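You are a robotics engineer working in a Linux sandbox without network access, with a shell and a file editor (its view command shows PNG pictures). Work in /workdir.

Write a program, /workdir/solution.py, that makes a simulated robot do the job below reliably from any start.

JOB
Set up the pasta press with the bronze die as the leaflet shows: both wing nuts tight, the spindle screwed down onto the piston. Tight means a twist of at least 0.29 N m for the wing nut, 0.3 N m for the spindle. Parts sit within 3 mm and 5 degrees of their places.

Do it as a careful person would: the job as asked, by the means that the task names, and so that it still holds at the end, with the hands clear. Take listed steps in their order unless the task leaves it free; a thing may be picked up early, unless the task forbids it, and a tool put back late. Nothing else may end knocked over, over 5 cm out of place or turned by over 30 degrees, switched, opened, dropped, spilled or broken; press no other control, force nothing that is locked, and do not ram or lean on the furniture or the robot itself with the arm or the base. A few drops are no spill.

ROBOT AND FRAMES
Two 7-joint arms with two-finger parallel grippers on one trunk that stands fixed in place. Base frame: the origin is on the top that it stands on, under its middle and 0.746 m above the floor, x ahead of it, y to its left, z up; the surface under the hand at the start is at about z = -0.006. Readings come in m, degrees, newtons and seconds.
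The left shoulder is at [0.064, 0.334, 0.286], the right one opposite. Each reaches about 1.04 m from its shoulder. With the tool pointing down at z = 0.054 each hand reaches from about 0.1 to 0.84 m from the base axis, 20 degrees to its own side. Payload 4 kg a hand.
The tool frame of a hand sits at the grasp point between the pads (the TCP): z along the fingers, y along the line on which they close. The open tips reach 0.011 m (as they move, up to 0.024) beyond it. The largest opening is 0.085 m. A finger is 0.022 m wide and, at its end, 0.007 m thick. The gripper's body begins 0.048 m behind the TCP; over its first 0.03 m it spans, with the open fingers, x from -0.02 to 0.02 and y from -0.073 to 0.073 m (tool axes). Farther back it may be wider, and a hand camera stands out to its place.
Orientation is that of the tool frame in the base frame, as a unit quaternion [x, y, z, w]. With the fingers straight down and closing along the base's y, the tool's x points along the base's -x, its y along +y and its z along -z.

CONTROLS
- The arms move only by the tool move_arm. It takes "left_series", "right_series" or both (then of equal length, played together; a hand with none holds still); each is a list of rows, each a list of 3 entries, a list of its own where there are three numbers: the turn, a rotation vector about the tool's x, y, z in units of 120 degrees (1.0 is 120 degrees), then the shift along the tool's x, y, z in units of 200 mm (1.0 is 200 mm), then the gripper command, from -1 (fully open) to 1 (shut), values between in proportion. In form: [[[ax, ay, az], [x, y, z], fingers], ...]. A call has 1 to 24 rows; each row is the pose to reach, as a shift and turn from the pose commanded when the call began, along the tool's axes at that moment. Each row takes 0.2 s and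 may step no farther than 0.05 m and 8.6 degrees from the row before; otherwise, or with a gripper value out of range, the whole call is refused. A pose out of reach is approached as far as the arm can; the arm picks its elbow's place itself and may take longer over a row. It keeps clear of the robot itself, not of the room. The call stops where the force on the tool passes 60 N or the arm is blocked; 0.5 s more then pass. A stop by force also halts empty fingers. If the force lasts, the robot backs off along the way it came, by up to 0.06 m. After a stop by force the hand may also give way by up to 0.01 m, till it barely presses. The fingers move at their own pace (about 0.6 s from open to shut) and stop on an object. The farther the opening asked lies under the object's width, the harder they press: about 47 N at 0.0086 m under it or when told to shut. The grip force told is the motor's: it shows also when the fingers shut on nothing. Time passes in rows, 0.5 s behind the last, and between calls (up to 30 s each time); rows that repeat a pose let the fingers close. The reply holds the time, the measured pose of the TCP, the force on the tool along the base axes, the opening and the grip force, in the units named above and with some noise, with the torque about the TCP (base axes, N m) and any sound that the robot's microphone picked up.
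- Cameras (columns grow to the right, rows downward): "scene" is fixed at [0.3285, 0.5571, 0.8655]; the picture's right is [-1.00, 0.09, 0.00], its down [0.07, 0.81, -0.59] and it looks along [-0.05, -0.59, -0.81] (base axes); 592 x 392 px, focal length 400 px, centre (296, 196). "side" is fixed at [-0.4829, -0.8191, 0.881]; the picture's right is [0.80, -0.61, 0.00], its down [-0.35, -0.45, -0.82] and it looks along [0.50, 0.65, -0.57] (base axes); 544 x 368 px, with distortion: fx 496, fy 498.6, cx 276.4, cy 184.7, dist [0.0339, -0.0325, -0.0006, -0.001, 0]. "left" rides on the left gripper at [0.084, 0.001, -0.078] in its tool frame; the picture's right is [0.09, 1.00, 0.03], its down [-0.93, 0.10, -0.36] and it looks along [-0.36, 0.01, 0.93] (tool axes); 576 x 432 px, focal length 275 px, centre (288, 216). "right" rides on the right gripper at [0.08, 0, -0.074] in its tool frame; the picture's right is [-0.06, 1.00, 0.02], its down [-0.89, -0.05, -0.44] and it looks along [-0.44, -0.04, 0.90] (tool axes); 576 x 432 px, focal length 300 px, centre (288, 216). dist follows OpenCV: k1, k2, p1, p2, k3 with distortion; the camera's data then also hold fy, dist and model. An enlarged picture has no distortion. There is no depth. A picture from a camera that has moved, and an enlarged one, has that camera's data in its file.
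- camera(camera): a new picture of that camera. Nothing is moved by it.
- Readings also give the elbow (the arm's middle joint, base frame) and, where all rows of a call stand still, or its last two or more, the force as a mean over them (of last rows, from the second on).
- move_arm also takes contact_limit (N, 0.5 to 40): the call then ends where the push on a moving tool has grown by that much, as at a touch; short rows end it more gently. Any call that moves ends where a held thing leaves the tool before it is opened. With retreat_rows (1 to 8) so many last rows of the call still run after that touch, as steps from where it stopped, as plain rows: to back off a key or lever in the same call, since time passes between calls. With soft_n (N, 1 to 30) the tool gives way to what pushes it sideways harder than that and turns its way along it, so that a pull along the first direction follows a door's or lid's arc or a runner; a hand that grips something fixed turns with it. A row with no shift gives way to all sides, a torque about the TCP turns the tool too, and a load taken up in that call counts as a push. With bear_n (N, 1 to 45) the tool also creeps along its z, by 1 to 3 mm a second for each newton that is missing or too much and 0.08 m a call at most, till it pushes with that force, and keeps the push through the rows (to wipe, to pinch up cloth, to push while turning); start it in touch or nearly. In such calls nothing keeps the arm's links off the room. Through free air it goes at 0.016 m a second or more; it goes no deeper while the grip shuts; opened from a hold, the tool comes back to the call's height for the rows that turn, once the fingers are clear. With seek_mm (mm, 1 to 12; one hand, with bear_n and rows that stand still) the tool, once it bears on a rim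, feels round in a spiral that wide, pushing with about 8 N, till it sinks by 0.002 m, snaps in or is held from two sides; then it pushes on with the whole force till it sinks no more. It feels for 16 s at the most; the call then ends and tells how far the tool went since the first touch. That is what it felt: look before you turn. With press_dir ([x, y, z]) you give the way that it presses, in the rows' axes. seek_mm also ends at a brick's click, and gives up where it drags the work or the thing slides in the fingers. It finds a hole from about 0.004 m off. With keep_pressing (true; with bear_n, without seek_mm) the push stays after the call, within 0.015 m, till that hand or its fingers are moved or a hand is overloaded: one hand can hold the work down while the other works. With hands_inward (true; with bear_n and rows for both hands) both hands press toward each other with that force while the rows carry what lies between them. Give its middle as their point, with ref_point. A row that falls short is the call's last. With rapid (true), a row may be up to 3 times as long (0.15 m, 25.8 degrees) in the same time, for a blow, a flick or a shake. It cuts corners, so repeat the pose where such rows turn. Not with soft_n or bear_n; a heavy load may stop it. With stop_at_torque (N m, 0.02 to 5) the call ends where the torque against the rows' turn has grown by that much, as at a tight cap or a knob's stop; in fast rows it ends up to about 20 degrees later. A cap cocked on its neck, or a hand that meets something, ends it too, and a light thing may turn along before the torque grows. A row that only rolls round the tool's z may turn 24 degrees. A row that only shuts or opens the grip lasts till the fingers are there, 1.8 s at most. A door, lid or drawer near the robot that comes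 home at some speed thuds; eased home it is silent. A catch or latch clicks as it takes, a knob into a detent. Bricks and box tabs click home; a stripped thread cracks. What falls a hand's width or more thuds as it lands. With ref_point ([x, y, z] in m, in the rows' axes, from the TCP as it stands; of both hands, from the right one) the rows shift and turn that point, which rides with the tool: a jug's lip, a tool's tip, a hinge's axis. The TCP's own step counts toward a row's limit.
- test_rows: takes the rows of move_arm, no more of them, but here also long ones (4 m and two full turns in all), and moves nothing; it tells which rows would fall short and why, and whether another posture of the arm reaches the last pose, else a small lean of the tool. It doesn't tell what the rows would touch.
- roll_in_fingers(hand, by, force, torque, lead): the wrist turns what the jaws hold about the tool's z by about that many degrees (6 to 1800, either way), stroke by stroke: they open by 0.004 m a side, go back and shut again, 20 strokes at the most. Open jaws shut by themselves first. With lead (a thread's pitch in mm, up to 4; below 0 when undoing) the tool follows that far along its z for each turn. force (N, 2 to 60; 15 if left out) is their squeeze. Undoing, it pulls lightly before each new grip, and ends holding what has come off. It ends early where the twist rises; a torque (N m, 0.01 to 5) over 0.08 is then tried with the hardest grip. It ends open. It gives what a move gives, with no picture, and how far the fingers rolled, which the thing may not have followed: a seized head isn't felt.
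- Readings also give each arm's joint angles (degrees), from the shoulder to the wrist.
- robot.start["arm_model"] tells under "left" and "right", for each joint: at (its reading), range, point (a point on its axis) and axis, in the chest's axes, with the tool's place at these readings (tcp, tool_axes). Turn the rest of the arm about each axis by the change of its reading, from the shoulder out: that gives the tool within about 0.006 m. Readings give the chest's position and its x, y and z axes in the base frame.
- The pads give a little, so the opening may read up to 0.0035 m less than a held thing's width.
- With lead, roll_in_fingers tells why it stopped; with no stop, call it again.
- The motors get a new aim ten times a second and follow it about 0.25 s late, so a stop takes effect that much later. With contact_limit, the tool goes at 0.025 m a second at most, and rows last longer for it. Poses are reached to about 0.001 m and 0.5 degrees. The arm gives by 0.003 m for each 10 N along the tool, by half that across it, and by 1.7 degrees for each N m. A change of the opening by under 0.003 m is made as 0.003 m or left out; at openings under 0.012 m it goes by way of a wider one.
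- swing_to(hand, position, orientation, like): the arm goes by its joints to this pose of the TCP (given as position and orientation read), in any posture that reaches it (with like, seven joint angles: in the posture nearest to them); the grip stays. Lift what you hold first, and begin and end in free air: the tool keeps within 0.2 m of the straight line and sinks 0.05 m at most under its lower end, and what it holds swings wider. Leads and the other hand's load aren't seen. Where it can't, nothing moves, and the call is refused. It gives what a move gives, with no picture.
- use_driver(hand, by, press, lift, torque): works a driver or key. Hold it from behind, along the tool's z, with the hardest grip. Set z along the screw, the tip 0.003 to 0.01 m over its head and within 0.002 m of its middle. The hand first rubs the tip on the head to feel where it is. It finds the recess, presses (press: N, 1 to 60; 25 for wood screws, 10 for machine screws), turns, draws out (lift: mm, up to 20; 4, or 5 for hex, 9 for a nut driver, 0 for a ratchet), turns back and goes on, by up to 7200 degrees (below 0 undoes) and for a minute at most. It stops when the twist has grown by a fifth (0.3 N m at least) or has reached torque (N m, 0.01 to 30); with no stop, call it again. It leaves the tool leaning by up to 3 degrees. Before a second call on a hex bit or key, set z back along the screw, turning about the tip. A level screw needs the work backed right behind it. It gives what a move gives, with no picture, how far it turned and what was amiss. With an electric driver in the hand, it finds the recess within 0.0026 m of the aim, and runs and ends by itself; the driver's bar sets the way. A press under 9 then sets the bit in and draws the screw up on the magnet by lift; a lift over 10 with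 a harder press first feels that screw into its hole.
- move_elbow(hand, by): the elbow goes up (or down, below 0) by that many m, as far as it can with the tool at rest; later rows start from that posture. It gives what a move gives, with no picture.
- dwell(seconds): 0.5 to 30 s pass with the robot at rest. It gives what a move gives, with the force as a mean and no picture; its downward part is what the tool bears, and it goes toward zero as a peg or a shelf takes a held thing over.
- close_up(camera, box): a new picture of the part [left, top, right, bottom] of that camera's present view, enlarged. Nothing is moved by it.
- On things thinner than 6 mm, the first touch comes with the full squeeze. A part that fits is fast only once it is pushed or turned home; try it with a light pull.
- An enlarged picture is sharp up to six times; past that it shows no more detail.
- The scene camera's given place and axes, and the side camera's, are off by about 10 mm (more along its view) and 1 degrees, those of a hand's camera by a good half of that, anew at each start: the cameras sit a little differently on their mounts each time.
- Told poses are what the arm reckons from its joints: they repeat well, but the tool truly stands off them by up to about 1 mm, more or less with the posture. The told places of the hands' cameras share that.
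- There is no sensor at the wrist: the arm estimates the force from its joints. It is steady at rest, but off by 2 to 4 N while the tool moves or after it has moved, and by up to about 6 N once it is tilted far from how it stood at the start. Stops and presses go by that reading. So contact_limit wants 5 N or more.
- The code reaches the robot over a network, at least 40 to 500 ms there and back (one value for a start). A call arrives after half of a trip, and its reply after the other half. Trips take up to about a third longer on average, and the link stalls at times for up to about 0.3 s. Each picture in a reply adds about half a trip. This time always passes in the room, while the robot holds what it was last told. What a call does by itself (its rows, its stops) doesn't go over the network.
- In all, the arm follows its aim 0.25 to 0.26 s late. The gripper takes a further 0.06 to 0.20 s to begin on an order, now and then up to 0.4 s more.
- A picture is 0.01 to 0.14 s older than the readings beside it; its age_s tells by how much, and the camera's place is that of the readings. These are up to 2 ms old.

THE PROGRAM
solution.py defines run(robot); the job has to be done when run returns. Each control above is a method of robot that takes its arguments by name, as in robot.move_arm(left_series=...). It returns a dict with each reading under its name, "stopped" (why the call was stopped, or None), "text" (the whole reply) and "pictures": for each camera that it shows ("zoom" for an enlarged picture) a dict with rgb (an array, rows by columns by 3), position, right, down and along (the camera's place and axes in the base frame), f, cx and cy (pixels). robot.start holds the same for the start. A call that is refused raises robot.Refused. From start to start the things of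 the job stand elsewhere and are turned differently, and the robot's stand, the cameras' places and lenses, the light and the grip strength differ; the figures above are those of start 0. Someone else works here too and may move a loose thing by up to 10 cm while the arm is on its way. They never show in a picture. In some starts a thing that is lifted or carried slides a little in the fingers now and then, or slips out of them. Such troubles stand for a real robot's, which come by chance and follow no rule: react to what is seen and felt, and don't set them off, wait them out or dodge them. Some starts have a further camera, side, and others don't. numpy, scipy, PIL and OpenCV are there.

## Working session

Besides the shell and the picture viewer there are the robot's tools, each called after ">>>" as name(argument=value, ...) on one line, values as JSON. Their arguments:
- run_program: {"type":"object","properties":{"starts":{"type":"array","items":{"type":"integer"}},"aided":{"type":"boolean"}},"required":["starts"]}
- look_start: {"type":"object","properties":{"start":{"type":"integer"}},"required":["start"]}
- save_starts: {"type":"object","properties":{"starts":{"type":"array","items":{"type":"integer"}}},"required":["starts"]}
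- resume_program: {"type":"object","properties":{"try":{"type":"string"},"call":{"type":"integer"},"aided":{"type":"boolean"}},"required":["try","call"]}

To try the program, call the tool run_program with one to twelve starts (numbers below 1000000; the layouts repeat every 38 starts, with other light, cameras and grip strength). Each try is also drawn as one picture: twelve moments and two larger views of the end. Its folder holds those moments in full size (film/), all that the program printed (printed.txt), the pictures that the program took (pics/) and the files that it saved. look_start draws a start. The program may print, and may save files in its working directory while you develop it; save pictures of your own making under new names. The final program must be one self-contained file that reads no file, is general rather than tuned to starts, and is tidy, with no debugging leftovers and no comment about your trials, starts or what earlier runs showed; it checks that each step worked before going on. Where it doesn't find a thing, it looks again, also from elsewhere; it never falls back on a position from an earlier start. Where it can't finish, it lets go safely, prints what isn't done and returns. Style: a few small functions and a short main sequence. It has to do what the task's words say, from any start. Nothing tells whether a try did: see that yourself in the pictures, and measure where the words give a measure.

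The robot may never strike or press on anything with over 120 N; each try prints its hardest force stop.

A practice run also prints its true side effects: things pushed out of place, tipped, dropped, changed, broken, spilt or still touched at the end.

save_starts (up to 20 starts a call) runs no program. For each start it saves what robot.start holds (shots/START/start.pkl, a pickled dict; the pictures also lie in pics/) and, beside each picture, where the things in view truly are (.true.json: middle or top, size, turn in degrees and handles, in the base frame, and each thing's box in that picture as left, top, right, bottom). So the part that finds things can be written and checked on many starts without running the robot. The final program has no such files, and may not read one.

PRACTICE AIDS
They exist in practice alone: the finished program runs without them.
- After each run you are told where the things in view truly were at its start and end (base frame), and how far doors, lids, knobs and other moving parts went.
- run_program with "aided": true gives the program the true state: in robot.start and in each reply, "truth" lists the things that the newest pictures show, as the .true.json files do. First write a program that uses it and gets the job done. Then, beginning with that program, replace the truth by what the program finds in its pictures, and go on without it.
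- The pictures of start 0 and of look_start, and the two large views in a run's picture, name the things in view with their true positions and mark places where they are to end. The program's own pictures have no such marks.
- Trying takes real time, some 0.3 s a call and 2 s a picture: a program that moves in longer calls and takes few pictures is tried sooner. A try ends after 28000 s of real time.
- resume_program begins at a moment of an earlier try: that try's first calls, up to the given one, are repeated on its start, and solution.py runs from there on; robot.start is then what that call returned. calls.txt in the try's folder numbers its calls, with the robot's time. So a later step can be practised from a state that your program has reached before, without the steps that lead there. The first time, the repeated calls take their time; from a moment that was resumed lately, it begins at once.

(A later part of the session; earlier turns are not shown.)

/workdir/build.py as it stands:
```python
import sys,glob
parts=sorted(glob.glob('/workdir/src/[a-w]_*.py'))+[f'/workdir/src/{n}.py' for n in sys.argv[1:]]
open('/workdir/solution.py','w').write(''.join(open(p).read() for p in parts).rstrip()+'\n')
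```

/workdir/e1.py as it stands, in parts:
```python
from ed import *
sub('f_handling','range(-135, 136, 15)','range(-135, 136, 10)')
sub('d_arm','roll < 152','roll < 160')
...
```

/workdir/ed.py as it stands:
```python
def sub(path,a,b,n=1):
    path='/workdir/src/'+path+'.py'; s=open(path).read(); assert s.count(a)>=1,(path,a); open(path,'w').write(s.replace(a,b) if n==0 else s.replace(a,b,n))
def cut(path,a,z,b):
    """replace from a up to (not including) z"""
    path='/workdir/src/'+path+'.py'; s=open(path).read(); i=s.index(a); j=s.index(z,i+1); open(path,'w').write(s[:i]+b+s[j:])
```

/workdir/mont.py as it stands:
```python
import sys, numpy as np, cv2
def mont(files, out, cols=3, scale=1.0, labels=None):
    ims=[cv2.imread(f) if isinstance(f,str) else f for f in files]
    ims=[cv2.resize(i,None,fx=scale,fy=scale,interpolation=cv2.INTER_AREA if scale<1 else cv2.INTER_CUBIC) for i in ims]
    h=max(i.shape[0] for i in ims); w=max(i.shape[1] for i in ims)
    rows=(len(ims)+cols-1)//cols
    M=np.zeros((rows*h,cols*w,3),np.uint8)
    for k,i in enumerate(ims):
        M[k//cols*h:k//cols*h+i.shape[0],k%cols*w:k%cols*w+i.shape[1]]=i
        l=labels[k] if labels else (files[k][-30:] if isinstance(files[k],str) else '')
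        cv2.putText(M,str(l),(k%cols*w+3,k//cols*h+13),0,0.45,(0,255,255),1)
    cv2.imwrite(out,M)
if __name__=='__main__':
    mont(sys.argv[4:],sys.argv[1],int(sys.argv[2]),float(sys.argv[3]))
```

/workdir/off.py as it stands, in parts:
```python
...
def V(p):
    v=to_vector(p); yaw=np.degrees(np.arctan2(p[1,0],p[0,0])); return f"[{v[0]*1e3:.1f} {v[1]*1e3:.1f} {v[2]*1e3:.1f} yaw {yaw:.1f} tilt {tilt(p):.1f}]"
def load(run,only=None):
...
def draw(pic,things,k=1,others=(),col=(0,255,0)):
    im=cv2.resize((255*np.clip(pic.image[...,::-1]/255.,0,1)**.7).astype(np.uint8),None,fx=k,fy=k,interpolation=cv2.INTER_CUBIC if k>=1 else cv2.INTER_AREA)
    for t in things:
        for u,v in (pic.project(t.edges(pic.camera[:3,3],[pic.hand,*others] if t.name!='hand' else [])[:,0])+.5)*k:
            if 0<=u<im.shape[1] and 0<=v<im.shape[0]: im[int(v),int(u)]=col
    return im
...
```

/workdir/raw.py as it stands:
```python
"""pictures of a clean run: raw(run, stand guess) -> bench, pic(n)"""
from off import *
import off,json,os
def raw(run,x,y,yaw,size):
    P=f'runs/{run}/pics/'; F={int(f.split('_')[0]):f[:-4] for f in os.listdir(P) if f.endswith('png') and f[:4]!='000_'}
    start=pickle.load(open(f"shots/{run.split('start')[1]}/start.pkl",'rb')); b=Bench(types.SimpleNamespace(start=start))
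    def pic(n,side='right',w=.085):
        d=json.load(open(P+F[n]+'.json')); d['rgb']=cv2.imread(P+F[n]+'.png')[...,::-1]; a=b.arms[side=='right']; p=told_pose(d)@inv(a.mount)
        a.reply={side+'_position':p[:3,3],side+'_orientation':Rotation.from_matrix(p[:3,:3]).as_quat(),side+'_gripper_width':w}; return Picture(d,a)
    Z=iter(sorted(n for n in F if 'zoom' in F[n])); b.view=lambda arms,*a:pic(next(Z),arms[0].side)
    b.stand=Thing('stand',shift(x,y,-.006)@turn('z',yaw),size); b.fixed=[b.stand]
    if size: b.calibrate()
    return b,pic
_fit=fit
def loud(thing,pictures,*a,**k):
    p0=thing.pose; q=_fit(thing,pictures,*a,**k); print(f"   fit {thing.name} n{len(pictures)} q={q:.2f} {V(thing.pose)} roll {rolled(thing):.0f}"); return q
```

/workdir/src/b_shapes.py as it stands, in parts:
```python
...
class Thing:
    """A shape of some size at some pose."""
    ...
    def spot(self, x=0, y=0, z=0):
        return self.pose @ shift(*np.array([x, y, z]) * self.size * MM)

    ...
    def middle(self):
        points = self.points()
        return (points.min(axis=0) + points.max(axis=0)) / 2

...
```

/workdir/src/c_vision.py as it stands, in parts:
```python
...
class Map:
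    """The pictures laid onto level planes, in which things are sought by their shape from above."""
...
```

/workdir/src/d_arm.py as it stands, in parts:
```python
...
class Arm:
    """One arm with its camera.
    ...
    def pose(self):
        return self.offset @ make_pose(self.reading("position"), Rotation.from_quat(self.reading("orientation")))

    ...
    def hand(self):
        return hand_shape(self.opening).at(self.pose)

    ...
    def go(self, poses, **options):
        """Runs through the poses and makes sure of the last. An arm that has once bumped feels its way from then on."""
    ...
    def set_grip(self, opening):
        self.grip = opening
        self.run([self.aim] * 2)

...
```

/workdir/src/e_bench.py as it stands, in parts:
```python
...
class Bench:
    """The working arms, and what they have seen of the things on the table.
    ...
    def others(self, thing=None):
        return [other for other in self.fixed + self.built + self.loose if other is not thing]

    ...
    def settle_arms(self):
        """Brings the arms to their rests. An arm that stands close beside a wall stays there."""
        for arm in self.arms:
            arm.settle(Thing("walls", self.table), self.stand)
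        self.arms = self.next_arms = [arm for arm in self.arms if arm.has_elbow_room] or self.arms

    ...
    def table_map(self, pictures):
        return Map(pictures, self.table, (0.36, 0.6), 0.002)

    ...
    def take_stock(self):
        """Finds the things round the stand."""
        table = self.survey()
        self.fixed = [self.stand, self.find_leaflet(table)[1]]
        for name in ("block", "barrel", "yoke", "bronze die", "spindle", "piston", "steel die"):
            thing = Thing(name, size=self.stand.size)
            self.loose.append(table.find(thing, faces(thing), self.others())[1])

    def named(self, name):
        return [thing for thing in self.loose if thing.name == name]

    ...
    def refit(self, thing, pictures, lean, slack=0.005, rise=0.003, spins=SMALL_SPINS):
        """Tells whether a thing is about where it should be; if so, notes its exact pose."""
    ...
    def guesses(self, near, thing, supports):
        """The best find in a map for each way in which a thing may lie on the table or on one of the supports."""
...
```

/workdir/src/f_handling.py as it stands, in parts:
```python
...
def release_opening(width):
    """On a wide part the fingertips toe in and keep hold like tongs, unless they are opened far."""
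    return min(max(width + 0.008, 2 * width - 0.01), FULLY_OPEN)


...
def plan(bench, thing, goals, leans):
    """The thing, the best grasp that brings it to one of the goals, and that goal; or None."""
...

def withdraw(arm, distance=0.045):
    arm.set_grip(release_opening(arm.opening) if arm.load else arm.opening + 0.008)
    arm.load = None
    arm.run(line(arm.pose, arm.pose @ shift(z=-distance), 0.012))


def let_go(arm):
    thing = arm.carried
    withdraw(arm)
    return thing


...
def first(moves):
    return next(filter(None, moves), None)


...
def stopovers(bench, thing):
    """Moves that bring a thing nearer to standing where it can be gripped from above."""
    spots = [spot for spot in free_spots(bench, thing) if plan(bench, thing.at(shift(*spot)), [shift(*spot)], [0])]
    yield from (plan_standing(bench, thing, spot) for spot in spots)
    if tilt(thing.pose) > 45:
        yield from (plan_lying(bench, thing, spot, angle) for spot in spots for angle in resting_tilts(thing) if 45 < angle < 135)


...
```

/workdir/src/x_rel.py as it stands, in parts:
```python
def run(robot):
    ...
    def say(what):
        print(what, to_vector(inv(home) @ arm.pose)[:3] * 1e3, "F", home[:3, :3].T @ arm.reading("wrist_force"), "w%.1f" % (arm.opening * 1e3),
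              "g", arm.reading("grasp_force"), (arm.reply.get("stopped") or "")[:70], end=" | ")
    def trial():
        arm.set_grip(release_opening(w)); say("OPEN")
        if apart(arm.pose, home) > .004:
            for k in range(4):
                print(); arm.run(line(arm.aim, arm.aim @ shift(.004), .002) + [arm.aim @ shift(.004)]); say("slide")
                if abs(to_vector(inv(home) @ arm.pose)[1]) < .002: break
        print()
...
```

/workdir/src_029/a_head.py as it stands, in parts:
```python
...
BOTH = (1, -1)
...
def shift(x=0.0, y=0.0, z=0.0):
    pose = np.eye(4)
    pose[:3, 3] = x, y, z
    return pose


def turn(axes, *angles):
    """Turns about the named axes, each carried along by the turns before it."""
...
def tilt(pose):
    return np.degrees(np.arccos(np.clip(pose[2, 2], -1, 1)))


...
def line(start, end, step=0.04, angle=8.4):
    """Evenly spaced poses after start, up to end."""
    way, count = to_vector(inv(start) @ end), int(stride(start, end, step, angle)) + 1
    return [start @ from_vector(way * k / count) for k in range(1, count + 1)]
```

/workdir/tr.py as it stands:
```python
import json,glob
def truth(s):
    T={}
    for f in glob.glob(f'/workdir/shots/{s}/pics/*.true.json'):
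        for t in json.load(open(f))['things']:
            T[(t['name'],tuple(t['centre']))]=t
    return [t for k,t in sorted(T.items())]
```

>>> resume_program(try="078_start195", call=441)

```text
start 195: the program ran to its end; ended at 736 s after 36 calls; force stops 0; side effects: the hand isn't clear of press yoke; picture: runs/082_start195/film.png
truly, at the start (base frame, m): bronze die middle [0.196, 0.18, 0.007], turned -25.0 degrees; loaded barrel middle [0.53, 0.296, 0.037], turned -63.0 degrees; piston middle [0.377, 0.342, 0.018], turned -166.0 degrees; yoke middle [0.449, 0.013, 0.015], turned 38.0 degrees; wing nut middle [0.406, -0.206, 0.045], turned 176.0 degrees; wing nut middle [0.407, -0.262, 0.045], turned -146.0 degrees; spindle middle [0.206, -0.241, 0.011], turned -175.0 degrees; steel ribbon die middle [0.408, 0.258, 0.007], turned -43.0 degrees; parts block middle [0.426, -0.192, 0.021], turned -91.0 degrees; leaflet middle [0.655, -0.052, 0.125], turned -94.0 degrees
truly, at the end (base frame, m): loaded barrel middle [0.33, 0.048, 0.092], turned -48.0 degrees; piston middle [0.33, 0.048, 0.124], turned 149.0 degrees; yoke middle [0.33, 0.049, 0.144], turned 89.0 degrees; wing nut middle [0.406, -0.206, 0.045], turned 176.0 degrees; wing nut middle [0.407, -0.262, 0.045], turned -146.0 degrees; spindle middle [0.206, -0.241, 0.011], turned -175.0 degrees; steel ribbon die middle [0.408, 0.258, 0.007], turned -43.0 degrees; parts block middle [0.426, -0.192, 0.021], turned -91.0 degrees; leaflet middle [0.655, -0.052, 0.125], turned -94.0 degrees
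OPEN [  0.2 -12.6   5.6] F [ -0.6 -19.1   7.2] w75.2 g 0.1  | 
slide [  0.2 -12.4   5.9] F [ -8.4 -19.6   5.1] w75.2 g 0.0  | 
slide [  0.1 -12.    6.2] F [-15.4 -20.9   3.3] w75.2 g 0.1  | 
slide [  0.2 -11.7   6.3] F [-22.6 -20.2   2.9] w75.2 g 0.1  | 
slide [16.9  0.5 -0. ] F [-0.  -2.1 -0.9] w76.4 g 0.0  | 
held [ 0.1  0.1 -0.1] F [ 4.4 -0.6  0.2] w43.3 g 73.5  | OPEN [ 0.1  0.1 -0. ] F [0.  0.2 0.5] w76.4 g 0.0  | 
held [1.2 0.5 0.3] F [-0.1 -0.6 -0.3] w43.3 g 73.7  | OPEN [ 1.1  0.5 -0.5] F [ 1.  -0.   0.1] w76.4 g 0.0  | 
held [0.2 0.1 0.8] F [ 1.3 -0.4 -1. ] w43.3 g 73.9  | OPEN [0.2 0.1 0.8] F [ 1.1 -0.4 -0.6] w76.4 g 0.1  | 
held [ 0.5  0.3 -0.9] F [ 2.2 -0.6 -0.5] w43.3 g 74.2  | OPEN [ 0.1  0.4 -1.8] F [ 1.1 -1.1  0. ] w76.4 g 0.0  | 
held [0.9 0.2 0.8] F [ 0.6 -1.1 -0.9] w43.3 g 73.1  | OPEN [0.9 0.2 0.8] F [ 0.4 -1.2 -0.7] w76.4 g 0.2  | 
held [ 0.3  0.3 -0.1] F [ 1.  -1.3 -1.3] w43.3 g 73.5  | OPEN [ 0.3  0.3 -0.1] F [ 0.9 -1.6 -0.8] w76.4 g 0.1  |
```

>>> resume_program(try="053_start42", call=280)

```text
start 42: the program ran to its end; ended at 424 s after 32 calls; force stops 0; side effects: the hand isn't clear of press barrel; picture: runs/083_start42/film.png
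truly, at the start (base frame, m): bronze die middle [0.395, 0.077, 0.004], turned -78.0 degrees; loaded barrel middle [0.28, 0.335, 0.035], turned -153.0 degrees; piston middle [0.073, 0.199, 0.015], turned -35.0 degrees; yoke middle [0.09, -0.14, 0.012], turned 88.0 degrees; wing nut middle [0.383, -0.196, 0.043], turned 125.0 degrees; wing nut middle [0.385, -0.257, 0.043], turned -23.0 degrees; spindle middle [0.334, -0.081, 0.042], turned -64.0 degrees; steel ribbon die middle [0.394, 0.267, 0.004], turned -120.0 degrees; parts block middle [0.38, -0.186, 0.018], turned -72.0 degrees; leaflet middle [0.593, 0.011, 0.123], turned -88.0 degrees
truly, at the end (base frame, m): bronze die middle [0.281, 0.099, 0.055], turned -96.0 degrees; loaded barrel middle [0.281, 0.099, 0.092], turned -171.0 degrees; piston middle [0.281, 0.1, 0.124], turned -8.0 degrees; yoke middle [0.281, 0.099, 0.145], turned 87.0 degrees; wing nut middle [0.383, -0.196, 0.043], turned 125.0 degrees; wing nut middle [0.385, -0.257, 0.043], turned -23.0 degrees; spindle middle [0.334, -0.081, 0.042], turned -64.0 degrees; steel ribbon die middle [0.394, 0.267, 0.004], turned -120.0 degrees; leaflet middle [0.593, 0.011, 0.123], turned -88.0 degrees; parts block middle [0.38, -0.186, 0.018], turned -72.0 degrees; flour bag middle [0.613, -0.322, 0.088]; flour bag middle [0.613, -0.461, 0.088]
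OPEN [-0.  0.  1.] F [0.1 0.3 2.2] w79.7 g 0.0  | 
held [ 1.5  0.3 -0.7] F [ 0.4 -0.9  0. ] w44.4 g 77.0  | OPEN [ 1.5  0.3 -0.7] F [ 0.4 -0.3  0. ] w78.8 g 0.0  | 
held [ 0.8 -0.1 -0.3] F [ 0.8 -0.1  0.6] w44.4 g 77.3  | OPEN [ 0.9 -0.2 -0.3] F [ 0.2 -0.1  0.3] w78.8 g 0.1  | 
held [0.4 0.2 0.8] F [-0.1 -0.1 -0.1] w44.4 g 75.3  | OPEN [0.2 0.4 1.7] F [-0.3 -0.3  2.8] w79.7 g 0.0  | 
held [-0.5  0.5 -1.2] F [ 0.1 -0.6  0.1] w44.4 g 84.4  | OPEN [-0.4  0.5 -1.2] F [0.6 0.4 0.5] w78.8 g 0.1  | 
held [ 0.5 -0.1  1.2] F [ 1.2 -0.6 -1.5] w44.4 g 76.1  | OPEN [ 0.6 -0.2  1.1] F [-0.2 -0.4  0.4] w78.8 g 0.1  | 
held [0.8 0.2 0.3] F [-0.3  0.3 -1.4] w44.4 g 78.2  | OPEN [0.7 0.2 0.4] F [ 0.3 -0.3  0.1] w78.8 g 0.1  |
```

```bash
cd /workdir && export OMP_NUM_THREADS=1 && python3 - <<'E'
from ed import *
cut('f_handling','def withdraw(arm','def let_go','''def release(arm):
    """Opens the hand. A finger that clings to the part draws the hand aside, and is then wiped off."""
    start = arm.pose
    arm.set_grip(release_opening(arm.opening) if arm.load else arm.opening + 0.008)
    arm.load = None
    for way in BOTH:
        if abs((inv(start) @ arm.pose)[1, 3]) > 0.006:
            stroke = line(arm.aim, arm.aim @ shift(0.024 * way), 0.003)
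            arm.run([*stroke, *reversed(stroke), arm.aim, arm.aim])


def withdraw(arm, distance=0.045):
    release(arm)
    arm.run(line(arm.pose, arm.pose @ shift(z=-distance), 0.012))


''')
sub('f_handling','''    """On a wide part the fingertips toe in and keep hold like tongs, unless they are opened far."""''','''    """The fingers may keep hold of a wide part unless they are opened far."""''')
E
cat > t_195.py <<'E'
from raw import *
b,pic=raw('078_start195',.33,.048,88,.98); print(V(b.stand.pose),b.stand.size)
mk=lambda n,*p:Thing(n,b.stand.spot(*p),b.stand.size)
b.built=[mk('bronze die',0,0,51),mk('barrel',0,0,56),mk('piston',0,0,108)]
y=mk('yoke',0,0,132); b.loose=[y]
def side(n):
    d=json.load(open(glob.glob(f'runs/078_start195/pics/{n}_*.json')[0])); return d.get('camera') or d.keys()
print(side(510))
ims=[]
for ns,r in (((510,514),.17),((572,576),.12),((613,617),.17)):
  for s in ('left','right'):
    Q=[pic(n,s) for n in ns]; M=Map(Q,shift(.3,.07,b.stand.pose[2,3]),(r,r),r/110)
    sc,f=max(b.guesses(M,y,[]),key=lambda x:x[0]); print(ns,s,round(float(sc),2),V(f.pose))
    for lean,slack,rise in ((0,.003,.001),(3,.005,.003),(3,.008,.006)):
        y.pose=f.pose; q=b.refit(y,Q,lean,slack,rise); print('    ',lean,slack,rise,round(q,2),V(y.pose))
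    if s=='left': ims+=[draw(p,[y],.75,b.others(y)) for p in Q]
mont(ims,'v/y195.png',3,1,list(range(6)))
E
python3 t_195.py
```

```text
[329.0 48.3 -0.6 yaw 88.7 tilt 0.0] 0.9803360098103984
dict_keys(['position', 'right', 'down', 'along', 'f', 'cx', 'cy', 'age_s'])
(510, 514) left 0.3 [273.7 82.4 -0.6 yaw 72.0 tilt 0.0]
     0 0.003 0.001 0.0 [273.7 82.4 -0.6 yaw 72.0 tilt 0.0]
     3 0.005 0.003 0.62 [279.0 81.9 5.8 yaw 69.7 tilt 6.0]
     3 0.008 0.006 0.69 [273.8 82.1 -0.8 yaw 72.4 tilt 2.4]
(510, 514) right 0.21 [264.5 93.2 -0.6 yaw 68.0 tilt 0.0]
     0 0.003 0.001 0.0 [264.5 93.2 -0.6 yaw 68.0 tilt 0.0]
     3 0.005 0.003 0.0 [264.5 93.2 -0.6 yaw 68.0 tilt 0.0]
     3 0.008 0.006 0.0 [264.5 93.2 -0.6 yaw 68.0 tilt 0.0]
(572, 576) left 0.53 [273.8 82.0 -0.6 yaw 72.0 tilt 0.0]
     0 0.003 0.001 0.69 [276.2 81.4 0.5 yaw 70.8 tilt 0.0]
     3 0.005 0.003 0.81 [281.4 81.3 8.2 yaw 67.6 tilt 7.7]
     3 0.008 0.006 0.82 [281.3 81.4 8.3 yaw 67.5 tilt 7.5]
(572, 576) right 0.25 [264.0 92.9 -0.6 yaw 68.0 tilt 0.0]
     0 0.003 0.001 0.0 [264.0 92.9 -0.6 yaw 68.0 tilt 0.0]
     3 0.005 0.003 0.0 [264.0 92.9 -0.6 yaw 68.0 tilt 0.0]
     3 0.008 0.006 0.0 [264.0 92.9 -0.6 yaw 68.0 tilt 0.0]
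(613, 617) left 0.57 [273.7 82.4 -0.6 yaw 72.0 tilt 0.0]
     0 0.003 0.001 0.69 [275.6 81.5 0.2 yaw 71.7 tilt 0.0]
     3 0.005 0.003 0.7 [275.4 82.5 4.1 yaw 71.7 tilt 4.2]
     3 0.008 0.006 0.78 [280.9 81.6 8.2 yaw 67.5 tilt 7.3]
(613, 617) right 0.26 [264.5 93.2 -0.6 yaw 68.0 tilt 0.0]
     0 0.003 0.001 0.0 [264.5 93.2 -0.6 yaw 68.0 tilt 0.0]
     3 0.005 0.003 0.0 [264.5 93.2 -0.6 yaw 68.0 tilt 0.0]
     3 0.008 0.006 0.0 [264.5 93.2 -0.6 yaw 68.0 tilt 0.0]
```

```bash
cd /workdir && export OMP_NUM_THREADS=1 && cat > t_195b.py <<'E'
from raw import *
b,pic=raw('078_start195',.33,.048,88,.98)
P=[pic(n,'right') for n in (97,102,106,111)]+[pic(n,'left') for n in (121,125,129,134)]
M=b.table_map(P); b.survey=lambda:M; b.take_stock()
mk=lambda n,*p:Thing(n,b.stand.spot(*p),b.stand.size)
b.built=[mk('bronze die',0,0,51),mk('barrel',0,0,56),mk('piston',0,0,108)]
b.loose=[t for t in b.loose if t.name not in('bronze die','barrel','piston')]; y,=b.named('yoke')
y.pose=shift(.2738,.082,-.0006)@turn('z',72); b.refit(y,[pic(572,'left'),pic(576,'left')],3,.008,.006); print(V(y.pose))
Arm.swing=lambda s,p:None; b.settle_arms(); b.can_follow=lambda *a:True
goals=[b.stand.spot(0,0,132)@turn('z',s) for s in(0,180)]
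t=time.time(); m=plan(b,y,goals,[0]) or first(stopovers(b,y)); print(m and (m[1].arm.side,m[1].width,V(y.pose@m[1].pose),V(m[2])),time.time()-t)
E
cat > t_slant.py <<'E'
"""does a free fit invent slants for things that lie flat?"""
from off import *
from multiprocessing import Pool
def one(run):
    out=[]
    try:
        D=pickle.load(open(f'runs/{run}/log.pkl','rb')); F={}
        for f in D['fits']:
            if len(f['pics'])==2 and .001 in list(f['freedom'][:3]) and f['q']>.57:
                k=(f['out'][0],tuple(f['pics']),tuple((f['out'][1][:2,3]*30).round()))
                if k not in F or f['q']>F[k]['q']: F[k]=f
        del D
        arms,P=load(run,{n for f in F.values() for n in f['pics']})
    except Exception as e: return out
    for f in F.values():
        b=Bench(load.robot); t=Thing(*f['out']); b.loose=[Thing(*o) for o in f['others']]; Q=[P[n] for n in f['pics']]
        for n in f['pics']: P[n].arm.camera_error=load.D['pics'][n]['err']
        p0=t.pose; m0=t.middle(); q=b.refit(t,Q,3,.008,.006)
        out.append((run,t.name,round(tilt(p0)),f['q'],q-f['q'],tilt(inv(p0)@t.pose),(t.middle()-m0)[2]*1e3))
    return out
if __name__=='__main__':
    runs=[d.split('/')[1] for d in sorted(glob.glob('runs/0[67]*/log.pkl'))][:30]
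    R=sum(Pool(2,maxtasksperchild=1).map(one,runs,1),[])
    for n in sorted({r[1] for r in R}):
        g=np.array([r[4] for r in R if r[1]==n]); print(n,len(g),np.percentile(g,[50,90,100]).round(3))
    for r in R:
        if r[4]>.05: print(r[:3],np.round(r[3:],2))
E
python3 t_195b.py; timeout 500 python3 t_slant.py
```

```text
[281.1 81.5 8.3 yaw 67.3 tilt 7.3]
None 195.7224624156952
barrel 8 [-0.     0.001  0.003]
bronze die 5 [0.001 0.002 0.002]
piston 1 [-0.004 -0.004 -0.004]
spindle 11 [-0.002  0.052  0.081]
wing nut 44 [-0.001  0.006  0.025]
('061_start79', 'spindle', 85) [ 0.58  0.05  3.67 -1.19]
('065_start23', 'spindle', 85) [ 0.57  0.08  2.06 -1.14]
```

```bash
cd /workdir && python3 - <<'E'
s=open('src/x_rel.py').read()
s=s[:s.index("    def trial")]+'''    arm.load = Thing("yoke")
    withdraw(arm); say("withdrawn")
    arm.go([shift(z=.05) @ arm.pose]); say("up")
'''
open('src/x_rel.py','w').write(s)
E
python3 build.py x_rel
```

```text
(no output)
```

>>> resume_program(try="078_start195", call=441)

```text
start 195: the program ran to its end; ended at 691 s after 5 calls; force stops 0; side effects: none; picture: runs/084_start195/film.png
truly, at the start (base frame, m): bronze die middle [0.196, 0.18, 0.007], turned -25.0 degrees; loaded barrel middle [0.53, 0.296, 0.037], turned -63.0 degrees; piston middle [0.377, 0.342, 0.018], turned -166.0 degrees; yoke middle [0.449, 0.013, 0.015], turned 38.0 degrees; wing nut middle [0.406, -0.206, 0.045], turned 176.0 degrees; wing nut middle [0.407, -0.262, 0.045], turned -146.0 degrees; spindle middle [0.206, -0.241, 0.011], turned -175.0 degrees; steel ribbon die middle [0.408, 0.258, 0.007], turned -43.0 degrees; parts block middle [0.426, -0.192, 0.021], turned -91.0 degrees; leaflet middle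 [0.655, -0.052, 0.125], turned -94.0 degrees
truly, at the end (base frame, m): loaded barrel middle [0.33, 0.049, 0.092], turned -48.0 degrees; piston middle [0.33, 0.048, 0.124], turned 149.0 degrees; yoke middle [0.329, 0.049, 0.144], turned 89.0 degrees; wing nut middle [0.406, -0.206, 0.045], turned 176.0 degrees; wing nut middle [0.407, -0.262, 0.045], turned -146.0 degrees; spindle middle [0.206, -0.241, 0.011], turned -175.0 degrees; steel ribbon die middle [0.408, 0.258, 0.007], turned -43.0 degrees; parts block middle [0.426, -0.192, 0.021], turned -91.0 degrees; leaflet middle [0.655, -0.052, 0.125], turned -94.0 degrees
withdrawn [  0.1   0.8 -45.4] F [-0.  -2.4  0. ] w76.4 g 0.1  | up [ -0.1   1.1 -95.9] F [0.4 0.1 1.1] w76.4 g 0.1  |
```

```bash
cd /workdir && python3 - <<'E'
import glob,re,numpy as np
n=0; big=[]
pat=re.compile(r'SHORT c(\d+) \w+ want \[(\S+) (\S+) (\S+) yaw (\S+) tilt \S+\] is \[(\S+) (\S+) (\S+) yaw')
for f in glob.glob('runs/0[5-7]*/printed.txt'):
    last=None
    for l in open(f):
        m=re.match(r'\s+c(\d+) t.* g([\d.]+)',l)
        if m and float(m[2])>5: last=int(m[1])
        if l.startswith('> let_go'): n+=1
        m=pat.search(l)
        if m and last is not None and int(m[1])==last+1:
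            v=np.array(m.groups()[1:],float); d=v[4:6]-v[:2]; a=np.radians(v[3])
            big.append((round(abs(-d[0]*np.sin(a)+d[1]*np.cos(a)),1),f.split('/')[1],m[1]))
print(n,'let_go calls; largest sideways offsets right after a hold:',sorted(big)[-5:])
E
python3 build.py && python3 -m py_compile solution.py && awk 'length>130' solution.py | wc -l && grep -c "pickle\|def say" solution.py; rm -rf /tmp/src_bak_085; cp -r src /tmp/src_bak_085
```

```text
552 let_go calls; largest sideways offsets right after a hold: [(np.float64(1.9), '059_start52', '452'), (np.float64(1.9), '059_start52', '987'), (np.float64(2.0), '059_start39', '526'), (np.float64(2.2), '060_start85', '846'), (np.float64(2.6), '067_start160', '820')]
0
0
```

>>> run_program(starts=[197,198,199,200,201,202,203,204,205,206,207,208])

```text
start 197: the program ran to its end; ended at 2265 s after 1060 calls; force stops 0; side effects: none; picture: runs/085_start197/film.png
truly, at the start (base frame, m): bronze die middle [0.225, 0.227, 0.001], turned -72.0 degrees; loaded barrel middle [0.166, 0.327, 0.03], turned -172.0 degrees; piston middle [0.451, 0.298, 0.011], turned -70.0 degrees; yoke middle [0.152, -0.083, 0.008], turned 9.0 degrees; wing nut middle [0.296, -0.256, 0.037], turned -51.0 degrees; wing nut middle [0.279, -0.302, 0.037], turned -48.0 degrees; spindle middle [0.396, -0.031, 0.004], turned 60.0 degrees; steel ribbon die middle [0.393, 0.215, 0.001], turned -39.0 degrees; leaflet middle [0.602, 0.032, 0.134], turned -95.0 degrees; parts block middle [0.288, -0.252, 0.014], turned -101.0 degrees
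truly, at the end (base frame, m): bronze die middle [0.279, 0.049, 0.049], turned -77.0 degrees; loaded barrel middle [0.279, 0.049, 0.083], turned 53.0 degrees; piston middle [0.279, 0.049, 0.113], turned -109.0 degrees; yoke middle [0.279, 0.05, 0.132], turned 84.0 degrees; wing nut middle [0.273, -0.003, 0.14], turned 149.0 degrees; wing nut middle [0.284, 0.102, 0.141], turned -64.0 degrees; spindle middle [0.279, 0.05, 0.173], turned -107.0 degrees; flour bag middle [0.629, -0.361, 0.089]; parts block middle [0.288, -0.252, 0.014], turned -101.0 degrees; flour bag middle [0.603, -0.589, 0.089]
Trouble: the bronze die is no longer where it was
Trouble: the right arm stopped: stopped in row 1 (right hand): the held thing left the tool; the commanded pose is now the measured one
Trouble: the left arm stopped: stopped in row 4 (left hand): the held thing left the tool; the commanded pose is now the measured one
The press is set up.

start 198: the program ran to its end; ended at 2276 s after 1312 calls; force stops 0; side effects: none; picture: runs/085_start198/film.png
truly, at the start (base frame, m): bronze die middle [0.146, -0.143, 0.005], turned -54.0 degrees; loaded barrel middle [0.361, 0.17, 0.037], turned -64.0 degrees; piston middle [0.077, 0.179, 0.016], turned -171.0 degrees; yoke middle [0.333, -0.098, 0.013], turned -75.0 degrees; wing nut middle [0.178, -0.332, 0.045], turned 23.0 degrees; wing nut middle [0.185, -0.386, 0.045], turned 141.0 degrees; spindle middle [0.361, 0.054, 0.009], turned -157.0 degrees; leaflet middle [0.556, 0.107, 0.141], turned -89.0 degrees; flour bag middle [0.571, -0.376, 0.096]; steel ribbon die middle [0.278, 0.151, 0.005], turned -107.0 degrees; flour bag middle [0.611, -0.557, 0.096]; parts block middle [0.19, -0.31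, 0.02], turned -84.0 degrees
truly, at the end (base frame, m): bronze die middle [0.226, 0.02, 0.058], turned 66.0 degrees; loaded barrel middle [0.226, 0.021, 0.094], turned -94.0 degrees; piston middle [0.226, 0.021, 0.127], turned -149.0 degrees; yoke middle [0.225, 0.02, 0.149], turned -88.0 degrees; wing nut middle [0.223, 0.077, 0.158], turned -153.0 degrees; wing nut middle [0.227, -0.037, 0.157], turned 113.0 degrees; spindle middle [0.225, 0.02, 0.193], turned 94.0 degrees; flour bag middle [0.571, -0.376, 0.096]; flour bag middle [0.611, -0.557, 0.096]; parts block middle [0.19, -0.31, 0.02], turned -84.0 degrees
Trouble: the right arm stopped: stopped in row 5 (right hand): the held thing left the tool; the commanded pose is now the measured one
Trouble: the wing nut is no longer where it was
Trouble: the left arm stopped: stopped in row 1 (left hand): the held thing left the tool; the commanded pose is now the measured one
The press is set up.

start 199: the program ran to its end; ended at 1642 s after 928 calls; force stops 0; side effects: none; picture: runs/085_start199/film.png
truly, at the start (base frame, m): bronze die middle [0.411, 0.272, 0.002], turned -133.0 degrees; loaded barrel middle [0.404, 0.023, 0.031], turned -114.0 degrees; piston middle [0.264, 0.312, 0.012], turned 36.0 degrees; yoke middle [0.164, 0.021, 0.01], turned 40.0 degrees; wing nut middle [0.345, -0.265, 0.038], turned -10.0 degrees; wing nut middle [0.338, -0.305, 0.038], turned -26.0 degrees; spindle middle [0.235, -0.325, 0.006], turned -134.0 degrees; parts block middle [0.372, -0.246, 0.015], turned -103.0 degrees; leaflet middle [0.578, 0.075, 0.127], turned -96.0 degrees; flour bag middle [0.604, -0.418, 0.097]; steel ribbon die middle [0.337, 0.18, 0.002], turned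 -132.0 degrees
truly, at the end (base frame, m): bronze die middle [0.28, 0.012, 0.05], turned 166.0 degrees; loaded barrel middle [0.28, 0.012, 0.083], turned -129.0 degrees; piston middle [0.28, 0.013, 0.113], turned 21.0 degrees; yoke middle [0.279, 0.012, 0.132], turned 89.0 degrees; wing nut middle [0.28, 0.064, 0.14], turned -67.0 degrees; wing nut middle [0.279, -0.04, 0.14], turned -160.0 degrees; spindle middle [0.279, 0.012, 0.172], turned -110.0 degrees; flour bag middle [0.604, -0.418, 0.097]; parts block middle [0.372, -0.246, 0.015], turned -103.0 degrees; flour bag middle [0.675, -0.587, 0.097]
Trouble: the bronze die is no longer where it was
The press is set up.

start 200: the program ran to its end; ended at 1581 s after 878 calls; force stops 0; side effects: none; picture: runs/085_start200/film.png
truly, at the start (base frame, m): bronze die middle [0.157, 0.087, 0.005], turned -55.0 degrees; loaded barrel middle [0.141, 0.472, 0.035], turned -25.0 degrees; piston middle [0.48, 0.272, 0.015], turned -28.0 degrees; yoke middle [0.149, -0.104, 0.013], turned -75.0 degrees; wing nut middle [0.446, -0.159, 0.042], turned 80.0 degrees; wing nut middle [0.452, -0.234, 0.042], turned 4.0 degrees; spindle middle [0.262, -0.22, 0.009], turned 56.0 degrees; parts block middle [0.431, -0.158, 0.018], turned -80.0 degrees; leaflet middle [0.61, -0.01, 0.126], turned -90.0 degrees; steel ribbon die middle [0.337, 0.319, 0.005], turned -122.0 degrees; flour bag middle [0.679, -0.332, 0.1], turned -84.0 degrees; flour bag middle [0.605, -0.479, 0.1], turned -39.0 degrees
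truly, at the end (base frame, m): bronze die middle [0.283, 0.094, 0.054], turned -85.0 degrees; loaded barrel middle [0.283, 0.094, 0.09], turned 95.0 degrees; piston middle [0.284, 0.093, 0.121], turned -73.0 degrees; yoke middle [0.284, 0.094, 0.141], turned -91.0 degrees; wing nut middle [0.284, 0.148, 0.15], turned -66.0 degrees; wing nut middle [0.282, 0.039, 0.149], turned -13.0 degrees; spindle middle [0.284, 0.094, 0.183], turned 65.0 degrees; flour bag middle [0.605, -0.479, 0.1], turned -39.0 degrees; parts block middle [0.431, -0.159, 0.018], turned -80.0 degrees; steel ribbon die middle [0.337, 0.319, 0.005], turned -122.0 degrees
The press is set up.

start 201: the program ran to its end; ended at 1766 s after 945 calls; force stops 0; side effects: none; picture: runs/085_start201/film.png
truly, at the start (base frame, m): bronze die middle [0.197, 0.371, 0.002], turned 83.0 degrees; loaded barrel middle [0.243, 0.051, 0.033], turned -89.0 degrees; piston middle [0.473, 0.292, 0.013], turned 83.0 degrees; yoke middle [0.307, -0.121, 0.01], turned -45.0 degrees; wing nut middle [0.468, -0.199, 0.04], turned -135.0 degrees; wing nut middle [0.5, -0.258, 0.04], turned 46.0 degrees; spindle middle [0.225, -0.256, 0.006], turned -40.0 degrees; leaflet middle [0.644, 0.012, 0.131], turned -95.0 degrees; parts block middle [0.472, -0.212, 0.016], turned -73.0 degrees; steel ribbon die middle [0.426, 0.2, 0.002], turned -51.0 degrees; flour bag middle [0.652, -0.365, 0.092], turned -79.0 degrees
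truly, at the end (base frame, m): bronze die middle [0.322, 0.062, 0.053], turned 42.0 degrees; loaded barrel middle [0.323, 0.062, 0.089], turned -44.0 degrees; piston middle [0.323, 0.062, 0.12], turned 38.0 degrees; yoke middle [0.322, 0.062, 0.141], turned -91.0 degrees; wing nut middle [0.323, 0.118, 0.15], turned -106.0 degrees; wing nut middle [0.321, 0.007, 0.15], turned 158.0 degrees; spindle middle [0.322, 0.062, 0.184], turned 152.0 degrees; flour bag middle [0.652, -0.365, 0.092], turned -79.0 degrees; parts block middle [0.472, -0.212, 0.016], turned -73.0 degrees; flour bag middle [0.679, -0.525, 0.092], turned -58.0 degrees
Trouble: the right arm stopped: stopped in row 18 (right hand): the held thing left the tool; the commanded pose is now the measured one
The press is set up.

start 202: the program ran to its end; ended at 1714 s after 950 calls; force stops 0; side effects: none; picture: runs/085_start202/film.png
truly, at the start (base frame, m): bronze die middle [0.393, -0.128, -0.002], turned 83.0 degrees; loaded barrel middle [0.273, 0.074, 0.027], turned 166.0 degrees; piston middle [0.211, 0.163, 0.009], turned -84.0 degrees; yoke middle [0.105, -0.144, 0.006], turned 62.0 degrees; wing nut middle [0.282, -0.41, 0.034], turned -97.0 degrees; wing nut middle [0.268, -0.481, 0.034], turned -152.0 degrees; spindle middle [0.442, -0.332, 0.002], turned -165.0 degrees; leaflet middle [0.623, -0.094, 0.122], turned -92.0 degrees; steel ribbon die middle [0.354, -0.051, -0.002], turned -40.0 degrees; parts block middle [0.26, -0.405, 0.011], turned -78.0 degrees; flour bag middle [0.647, -0.577, 0.089], turned -85.0 degrees
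truly, at the end (base frame, m): bronze die middle [0.287, -0.198, 0.046], turned 99.0 degrees; loaded barrel middle [0.288, -0.197, 0.08], turned 151.0 degrees; piston middle [0.288, -0.197, 0.11], turned -129.0 degrees; yoke middle [0.288, -0.198, 0.129], turned -89.0 degrees; wing nut middle [0.288, -0.25, 0.137], turned 129.0 degrees; wing nut middle [0.286, -0.146, 0.137], turned 27.0 degrees; spindle middle [0.288, -0.198, 0.169], turned -173.0 degrees; flour bag middle [0.647, -0.577, 0.089], turned -85.0 degrees; flour bag middle [0.691, -0.729, 0.089], turned -101.0 degrees
Trouble: the right arm stopped: stopped in row 5 (right hand): the held thing left the tool; the commanded pose is now the measured one
The press is set up.

start 203: the program ran to its end; ended at 1594 s after 877 calls; force stops 0; side effects: none; picture: runs/085_start203/film.png
truly, at the start (base frame, m): bronze die middle [0.298, 0.335, -0.003], turned -44.0 degrees; loaded barrel middle [0.039, 0.151, 0.026], turned 129.0 degrees; piston middle [0.313, 0.096, 0.007], turned 103.0 degrees; yoke middle [0.396, -0.095, 0.004], turned -147.0 degrees; wing nut middle [0.365, -0.247, 0.033], turned 40.0 degrees; wing nut middle [0.345, -0.313, 0.033], turned -41.0 degrees; spindle middle [0.241, -0.179, 0.0], turned -112.0 degrees; parts block middle [0.383, -0.245, 0.01], turned -106.0 degrees; leaflet middle [0.631, 0.019, 0.116], turned -95.0 degrees; steel ribbon die middle [0.34, 0.208, -0.003], turned -34.0 degrees; flour bag middle [0.651, -0.407, 0.096]
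truly, at the end (base frame, m): bronze die middle [0.298, -0.007, 0.045], turned -74.0 degrees; loaded barrel middle [0.298, -0.008, 0.08], turned 98.0 degrees; piston middle [0.298, -0.008, 0.11], turned 102.0 degrees; yoke middle [0.298, -0.007, 0.13], turned -90.0 degrees; wing nut middle [0.298, 0.046, 0.138], turned -28.0 degrees; wing nut middle [0.297, -0.06, 0.138], turned 113.0 degrees; spindle middle [0.298, -0.007, 0.171], turned 114.0 degrees; flour bag middle [0.651, -0.407, 0.096]; parts block middle [0.383, -0.245, 0.01], turned -106.0 degrees; flour bag middle [0.687, -0.545, 0.096]
The press is set up.

start 204: the program ran to its end; ended at 1712 s after 931 calls; force stops 0; side effects: none; picture: runs/085_start204/film.png
truly, at the start (base frame, m): bronze die middle [0.039, 0.154, 0.006], turned 167.0 degrees; loaded barrel middle [0.112, -0.005, 0.035], turned -112.0 degrees; piston middle [0.162, 0.111, 0.016], turned 172.0 degrees; yoke middle [0.169, -0.122, 0.014], turned -70.0 degrees; wing nut middle [0.328, -0.188, 0.042], turned -69.0 degrees; wing nut middle [0.294, -0.263, 0.042], turned -56.0 degrees; spindle middle [0.332, 0.137, 0.01], turned -166.0 degrees; parts block middle [0.323, -0.191, 0.019], turned -116.0 degrees; leaflet middle [0.553, 0.136, 0.132], turned -79.0 degrees; steel ribbon die middle [0.309, 0.253, 0.006], turned -64.0 degrees; flour bag middle [0.646, -0.371, 0.105]
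truly, at the end (base frame, m): bronze die middle [0.239, 0.017, 0.054], turned 121.0 degrees; loaded barrel middle [0.239, 0.018, 0.088], turned -156.0 degrees; piston middle [0.24, 0.018, 0.119], turned 142.0 degrees; yoke middle [0.239, 0.017, 0.138], turned -85.0 degrees; wing nut middle [0.235, 0.07, 0.146], turned 124.0 degrees; wing nut middle [0.244, -0.036, 0.146], turned 85.0 degrees; spindle middle [0.239, 0.017, 0.179], turned 45.0 degrees; flour bag middle [0.646, -0.371, 0.105]; flour bag middle [0.679, -0.507, 0.105]; parts block middle [0.323, -0.191, 0.019], turned -116.0 degrees
The press is set up.

start 205: the program ran to its end; ended at 1577 s after 903 calls; force stops 0; side effects: none; picture: runs/085_start205/film.png
truly, at the start (base frame, m): bronze die middle [0.405, 0.001, 0.002], turned -31.0 degrees; loaded barrel middle [0.304, 0.269, 0.032], turned -168.0 degrees; piston middle [0.473, 0.266, 0.013], turned 164.0 degrees; yoke middle [0.152, -0.205, 0.01], turned -133.0 degrees; wing nut middle [0.393, -0.293, 0.039], turned -124.0 degrees; wing nut middle [0.43, -0.328, 0.039], turned 179.0 degrees; spindle middle [0.286, -0.253, 0.006], turned 100.0 degrees; leaflet middle [0.616, -0.071, 0.13], turned -88.0 degrees; parts block middle [0.414, -0.283, 0.016], turned -90.0 degrees; steel ribbon die middle [0.398, 0.105, 0.002], turned -140.0 degrees
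truly, at the end (base frame, m): bronze die middle [0.303, -0.055, 0.052], turned -35.0 degrees; loaded barrel middle [0.303, -0.056, 0.087], turned 148.0 degrees; piston middle [0.303, -0.056, 0.118], turned 104.0 degrees; yoke middle [0.303, -0.055, 0.138], turned 87.0 degrees; wing nut middle [0.3, -0.109, 0.146], turned -178.0 degrees; wing nut middle [0.306, 0.0, 0.146], turned 52.0 degrees; spindle middle [0.303, -0.055, 0.18], turned 149.0 degrees; flour bag middle [0.604, -0.638, 0.095]; flour bag middle [0.661, -0.483, 0.095]; parts block middle [0.414, -0.283, 0.016], turned -90.0 degrees
The press is set up.

start 206: the program ran to its end; ended at 1714 s after 940 calls; force stops 0; side effects: none; picture: runs/085_start206/film.png
truly, at the start (base frame, m): bronze die middle [0.226, 0.265, 0.003], turned 132.0 degrees; loaded barrel middle [0.475, 0.365, 0.033], turned 138.0 degrees; piston middle [0.337, -0.045, 0.014], turned 21.0 degrees; yoke middle [0.4, -0.008, 0.011], turned 101.0 degrees; wing nut middle [0.401, -0.224, 0.04], turned -90.0 degrees; wing nut middle [0.382, -0.262, 0.04], turned -9.0 degrees; spindle middle [0.167, -0.183, 0.007], turned -135.0 degrees; leaflet middle [0.586, 0.076, 0.139], turned -94.0 degrees; steel ribbon die middle [0.393, 0.185, 0.003], turned -83.0 degrees; parts block middle [0.382, -0.222, 0.017], turned -82.0 degrees
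truly, at the end (base frame, m): bronze die middle [0.265, 0.035, 0.052], turned 102.0 degrees; loaded barrel middle [0.265, 0.035, 0.086], turned 78.0 degrees; piston middle [0.266, 0.036, 0.116], turned 36.0 degrees; yoke middle [0.265, 0.035, 0.136], turned 84.0 degrees; wing nut middle [0.27, 0.087, 0.144], turned -68.0 degrees; wing nut middle [0.26, -0.018, 0.144], turned 113.0 degrees; spindle middle [0.265, 0.035, 0.176], turned 165.0 degrees; flour bag middle [0.582, -0.565, 0.102]; flour bag middle [0.624, -0.409, 0.102]; parts block middle [0.382, -0.222, 0.017], turned -82.0 degrees
Trouble: the right arm stopped: stopped in row 9 (right hand): the force on the tool changed by as much as was asked; the commanded pose now lies on the row's line, as far along as the tool got
The press is set up.

start 207: the program ran to its end; ended at 1818 s after 875 calls; force stops 0; side effects: none; picture: runs/085_start207/film.png
truly, at the start (base frame, m): bronze die middle [0.534, 0.292, -0.002], turned 165.0 degrees; loaded barrel middle [0.274, 0.154, 0.029], turned -12.0 degrees; piston middle [0.343, 0.194, 0.009], turned -78.0 degrees; yoke middle [0.205, -0.371, 0.006], turned 112.0 degrees; wing nut middle [0.367, -0.289, 0.037], turned -86.0 degrees; wing nut middle [0.38, -0.364, 0.037], turned 161.0 degrees; spindle middle [0.512, -0.363, 0.002], turned -144.0 degrees; steel ribbon die middle [0.404, 0.105, -0.002], turned -131.0 degrees; leaflet middle [0.588, -0.018, 0.122], turned -103.0 degrees; parts block middle [0.371, -0.301, 0.012], turned -96.0 degrees
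truly, at the end (base frame, m): bronze die middle [0.299, -0.087, 0.049], turned 120.0 degrees; loaded barrel middle [0.299, -0.088, 0.086], turned -28.0 degrees; piston middle [0.299, -0.088, 0.118], turned -109.0 degrees; yoke middle [0.298, -0.087, 0.139], turned 91.0 degrees; wing nut middle [0.297, -0.03, 0.148], turned -117.0 degrees; wing nut middle [0.299, -0.143, 0.148], turned -45.0 degrees; spindle middle [0.298, -0.087, 0.182], turned -167.0 degrees; flour bag middle [0.649, -0.612, 0.091]; flour bag middle [0.678, -0.462, 0.091]; parts block middle [0.371, -0.301, 0.012], turned -96.0 degrees
The press is set up.

start 208: the program ran to its end; ended at 1613 s after 904 calls; force stops 0; side effects: none; picture: runs/085_start208/film.png
truly, at the start (base frame, m): bronze die middle [0.179, -0.07, 0.005], turned -135.0 degrees; loaded barrel middle [0.163, 0.077, 0.034], turned -53.0 degrees; piston middle [0.1, 0.178, 0.015], turned -77.0 degrees; yoke middle [0.178, -0.198, 0.012], turned 55.0 degrees; wing nut middle [0.283, -0.283, 0.041], turned -104.0 degrees; wing nut middle [0.331, -0.335, 0.041], turned 64.0 degrees; spindle middle [0.397, -0.066, 0.009], turned -114.0 degrees; leaflet middle [0.59, -0.023, 0.141], turned -100.0 degrees; flour bag middle [0.618, -0.444, 0.095], turned -115.0 degrees; steel ribbon die middle [0.338, 0.16, 0.005], turned -63.0 degrees; parts block middle [0.294, -0.276, 0.018], turned -74.0 degrees
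truly, at the end (base frame, m): bronze die middle [0.279, 0.001, 0.053], turned -61.0 degrees; loaded barrel middle [0.279, 0.001, 0.088], turned -67.0 degrees; piston middle [0.279, 0.001, 0.118], turned -91.0 degrees; yoke middle [0.278, 0.001, 0.138], turned 84.0 degrees; wing nut middle [0.284, 0.054, 0.147], turned -134.0 degrees; wing nut middle [0.273, -0.052, 0.146], turned 51.0 degrees; spindle middle [0.278, 0.001, 0.179], turned -20.0 degrees; flour bag middle [0.618, -0.444, 0.095], turned -115.0 degrees; flour bag middle [0.596, -0.614, 0.095], turned -117.0 degrees; parts block middle [0.294, -0.276, 0.018], turned -74.0 degrees
The press is set up.
```

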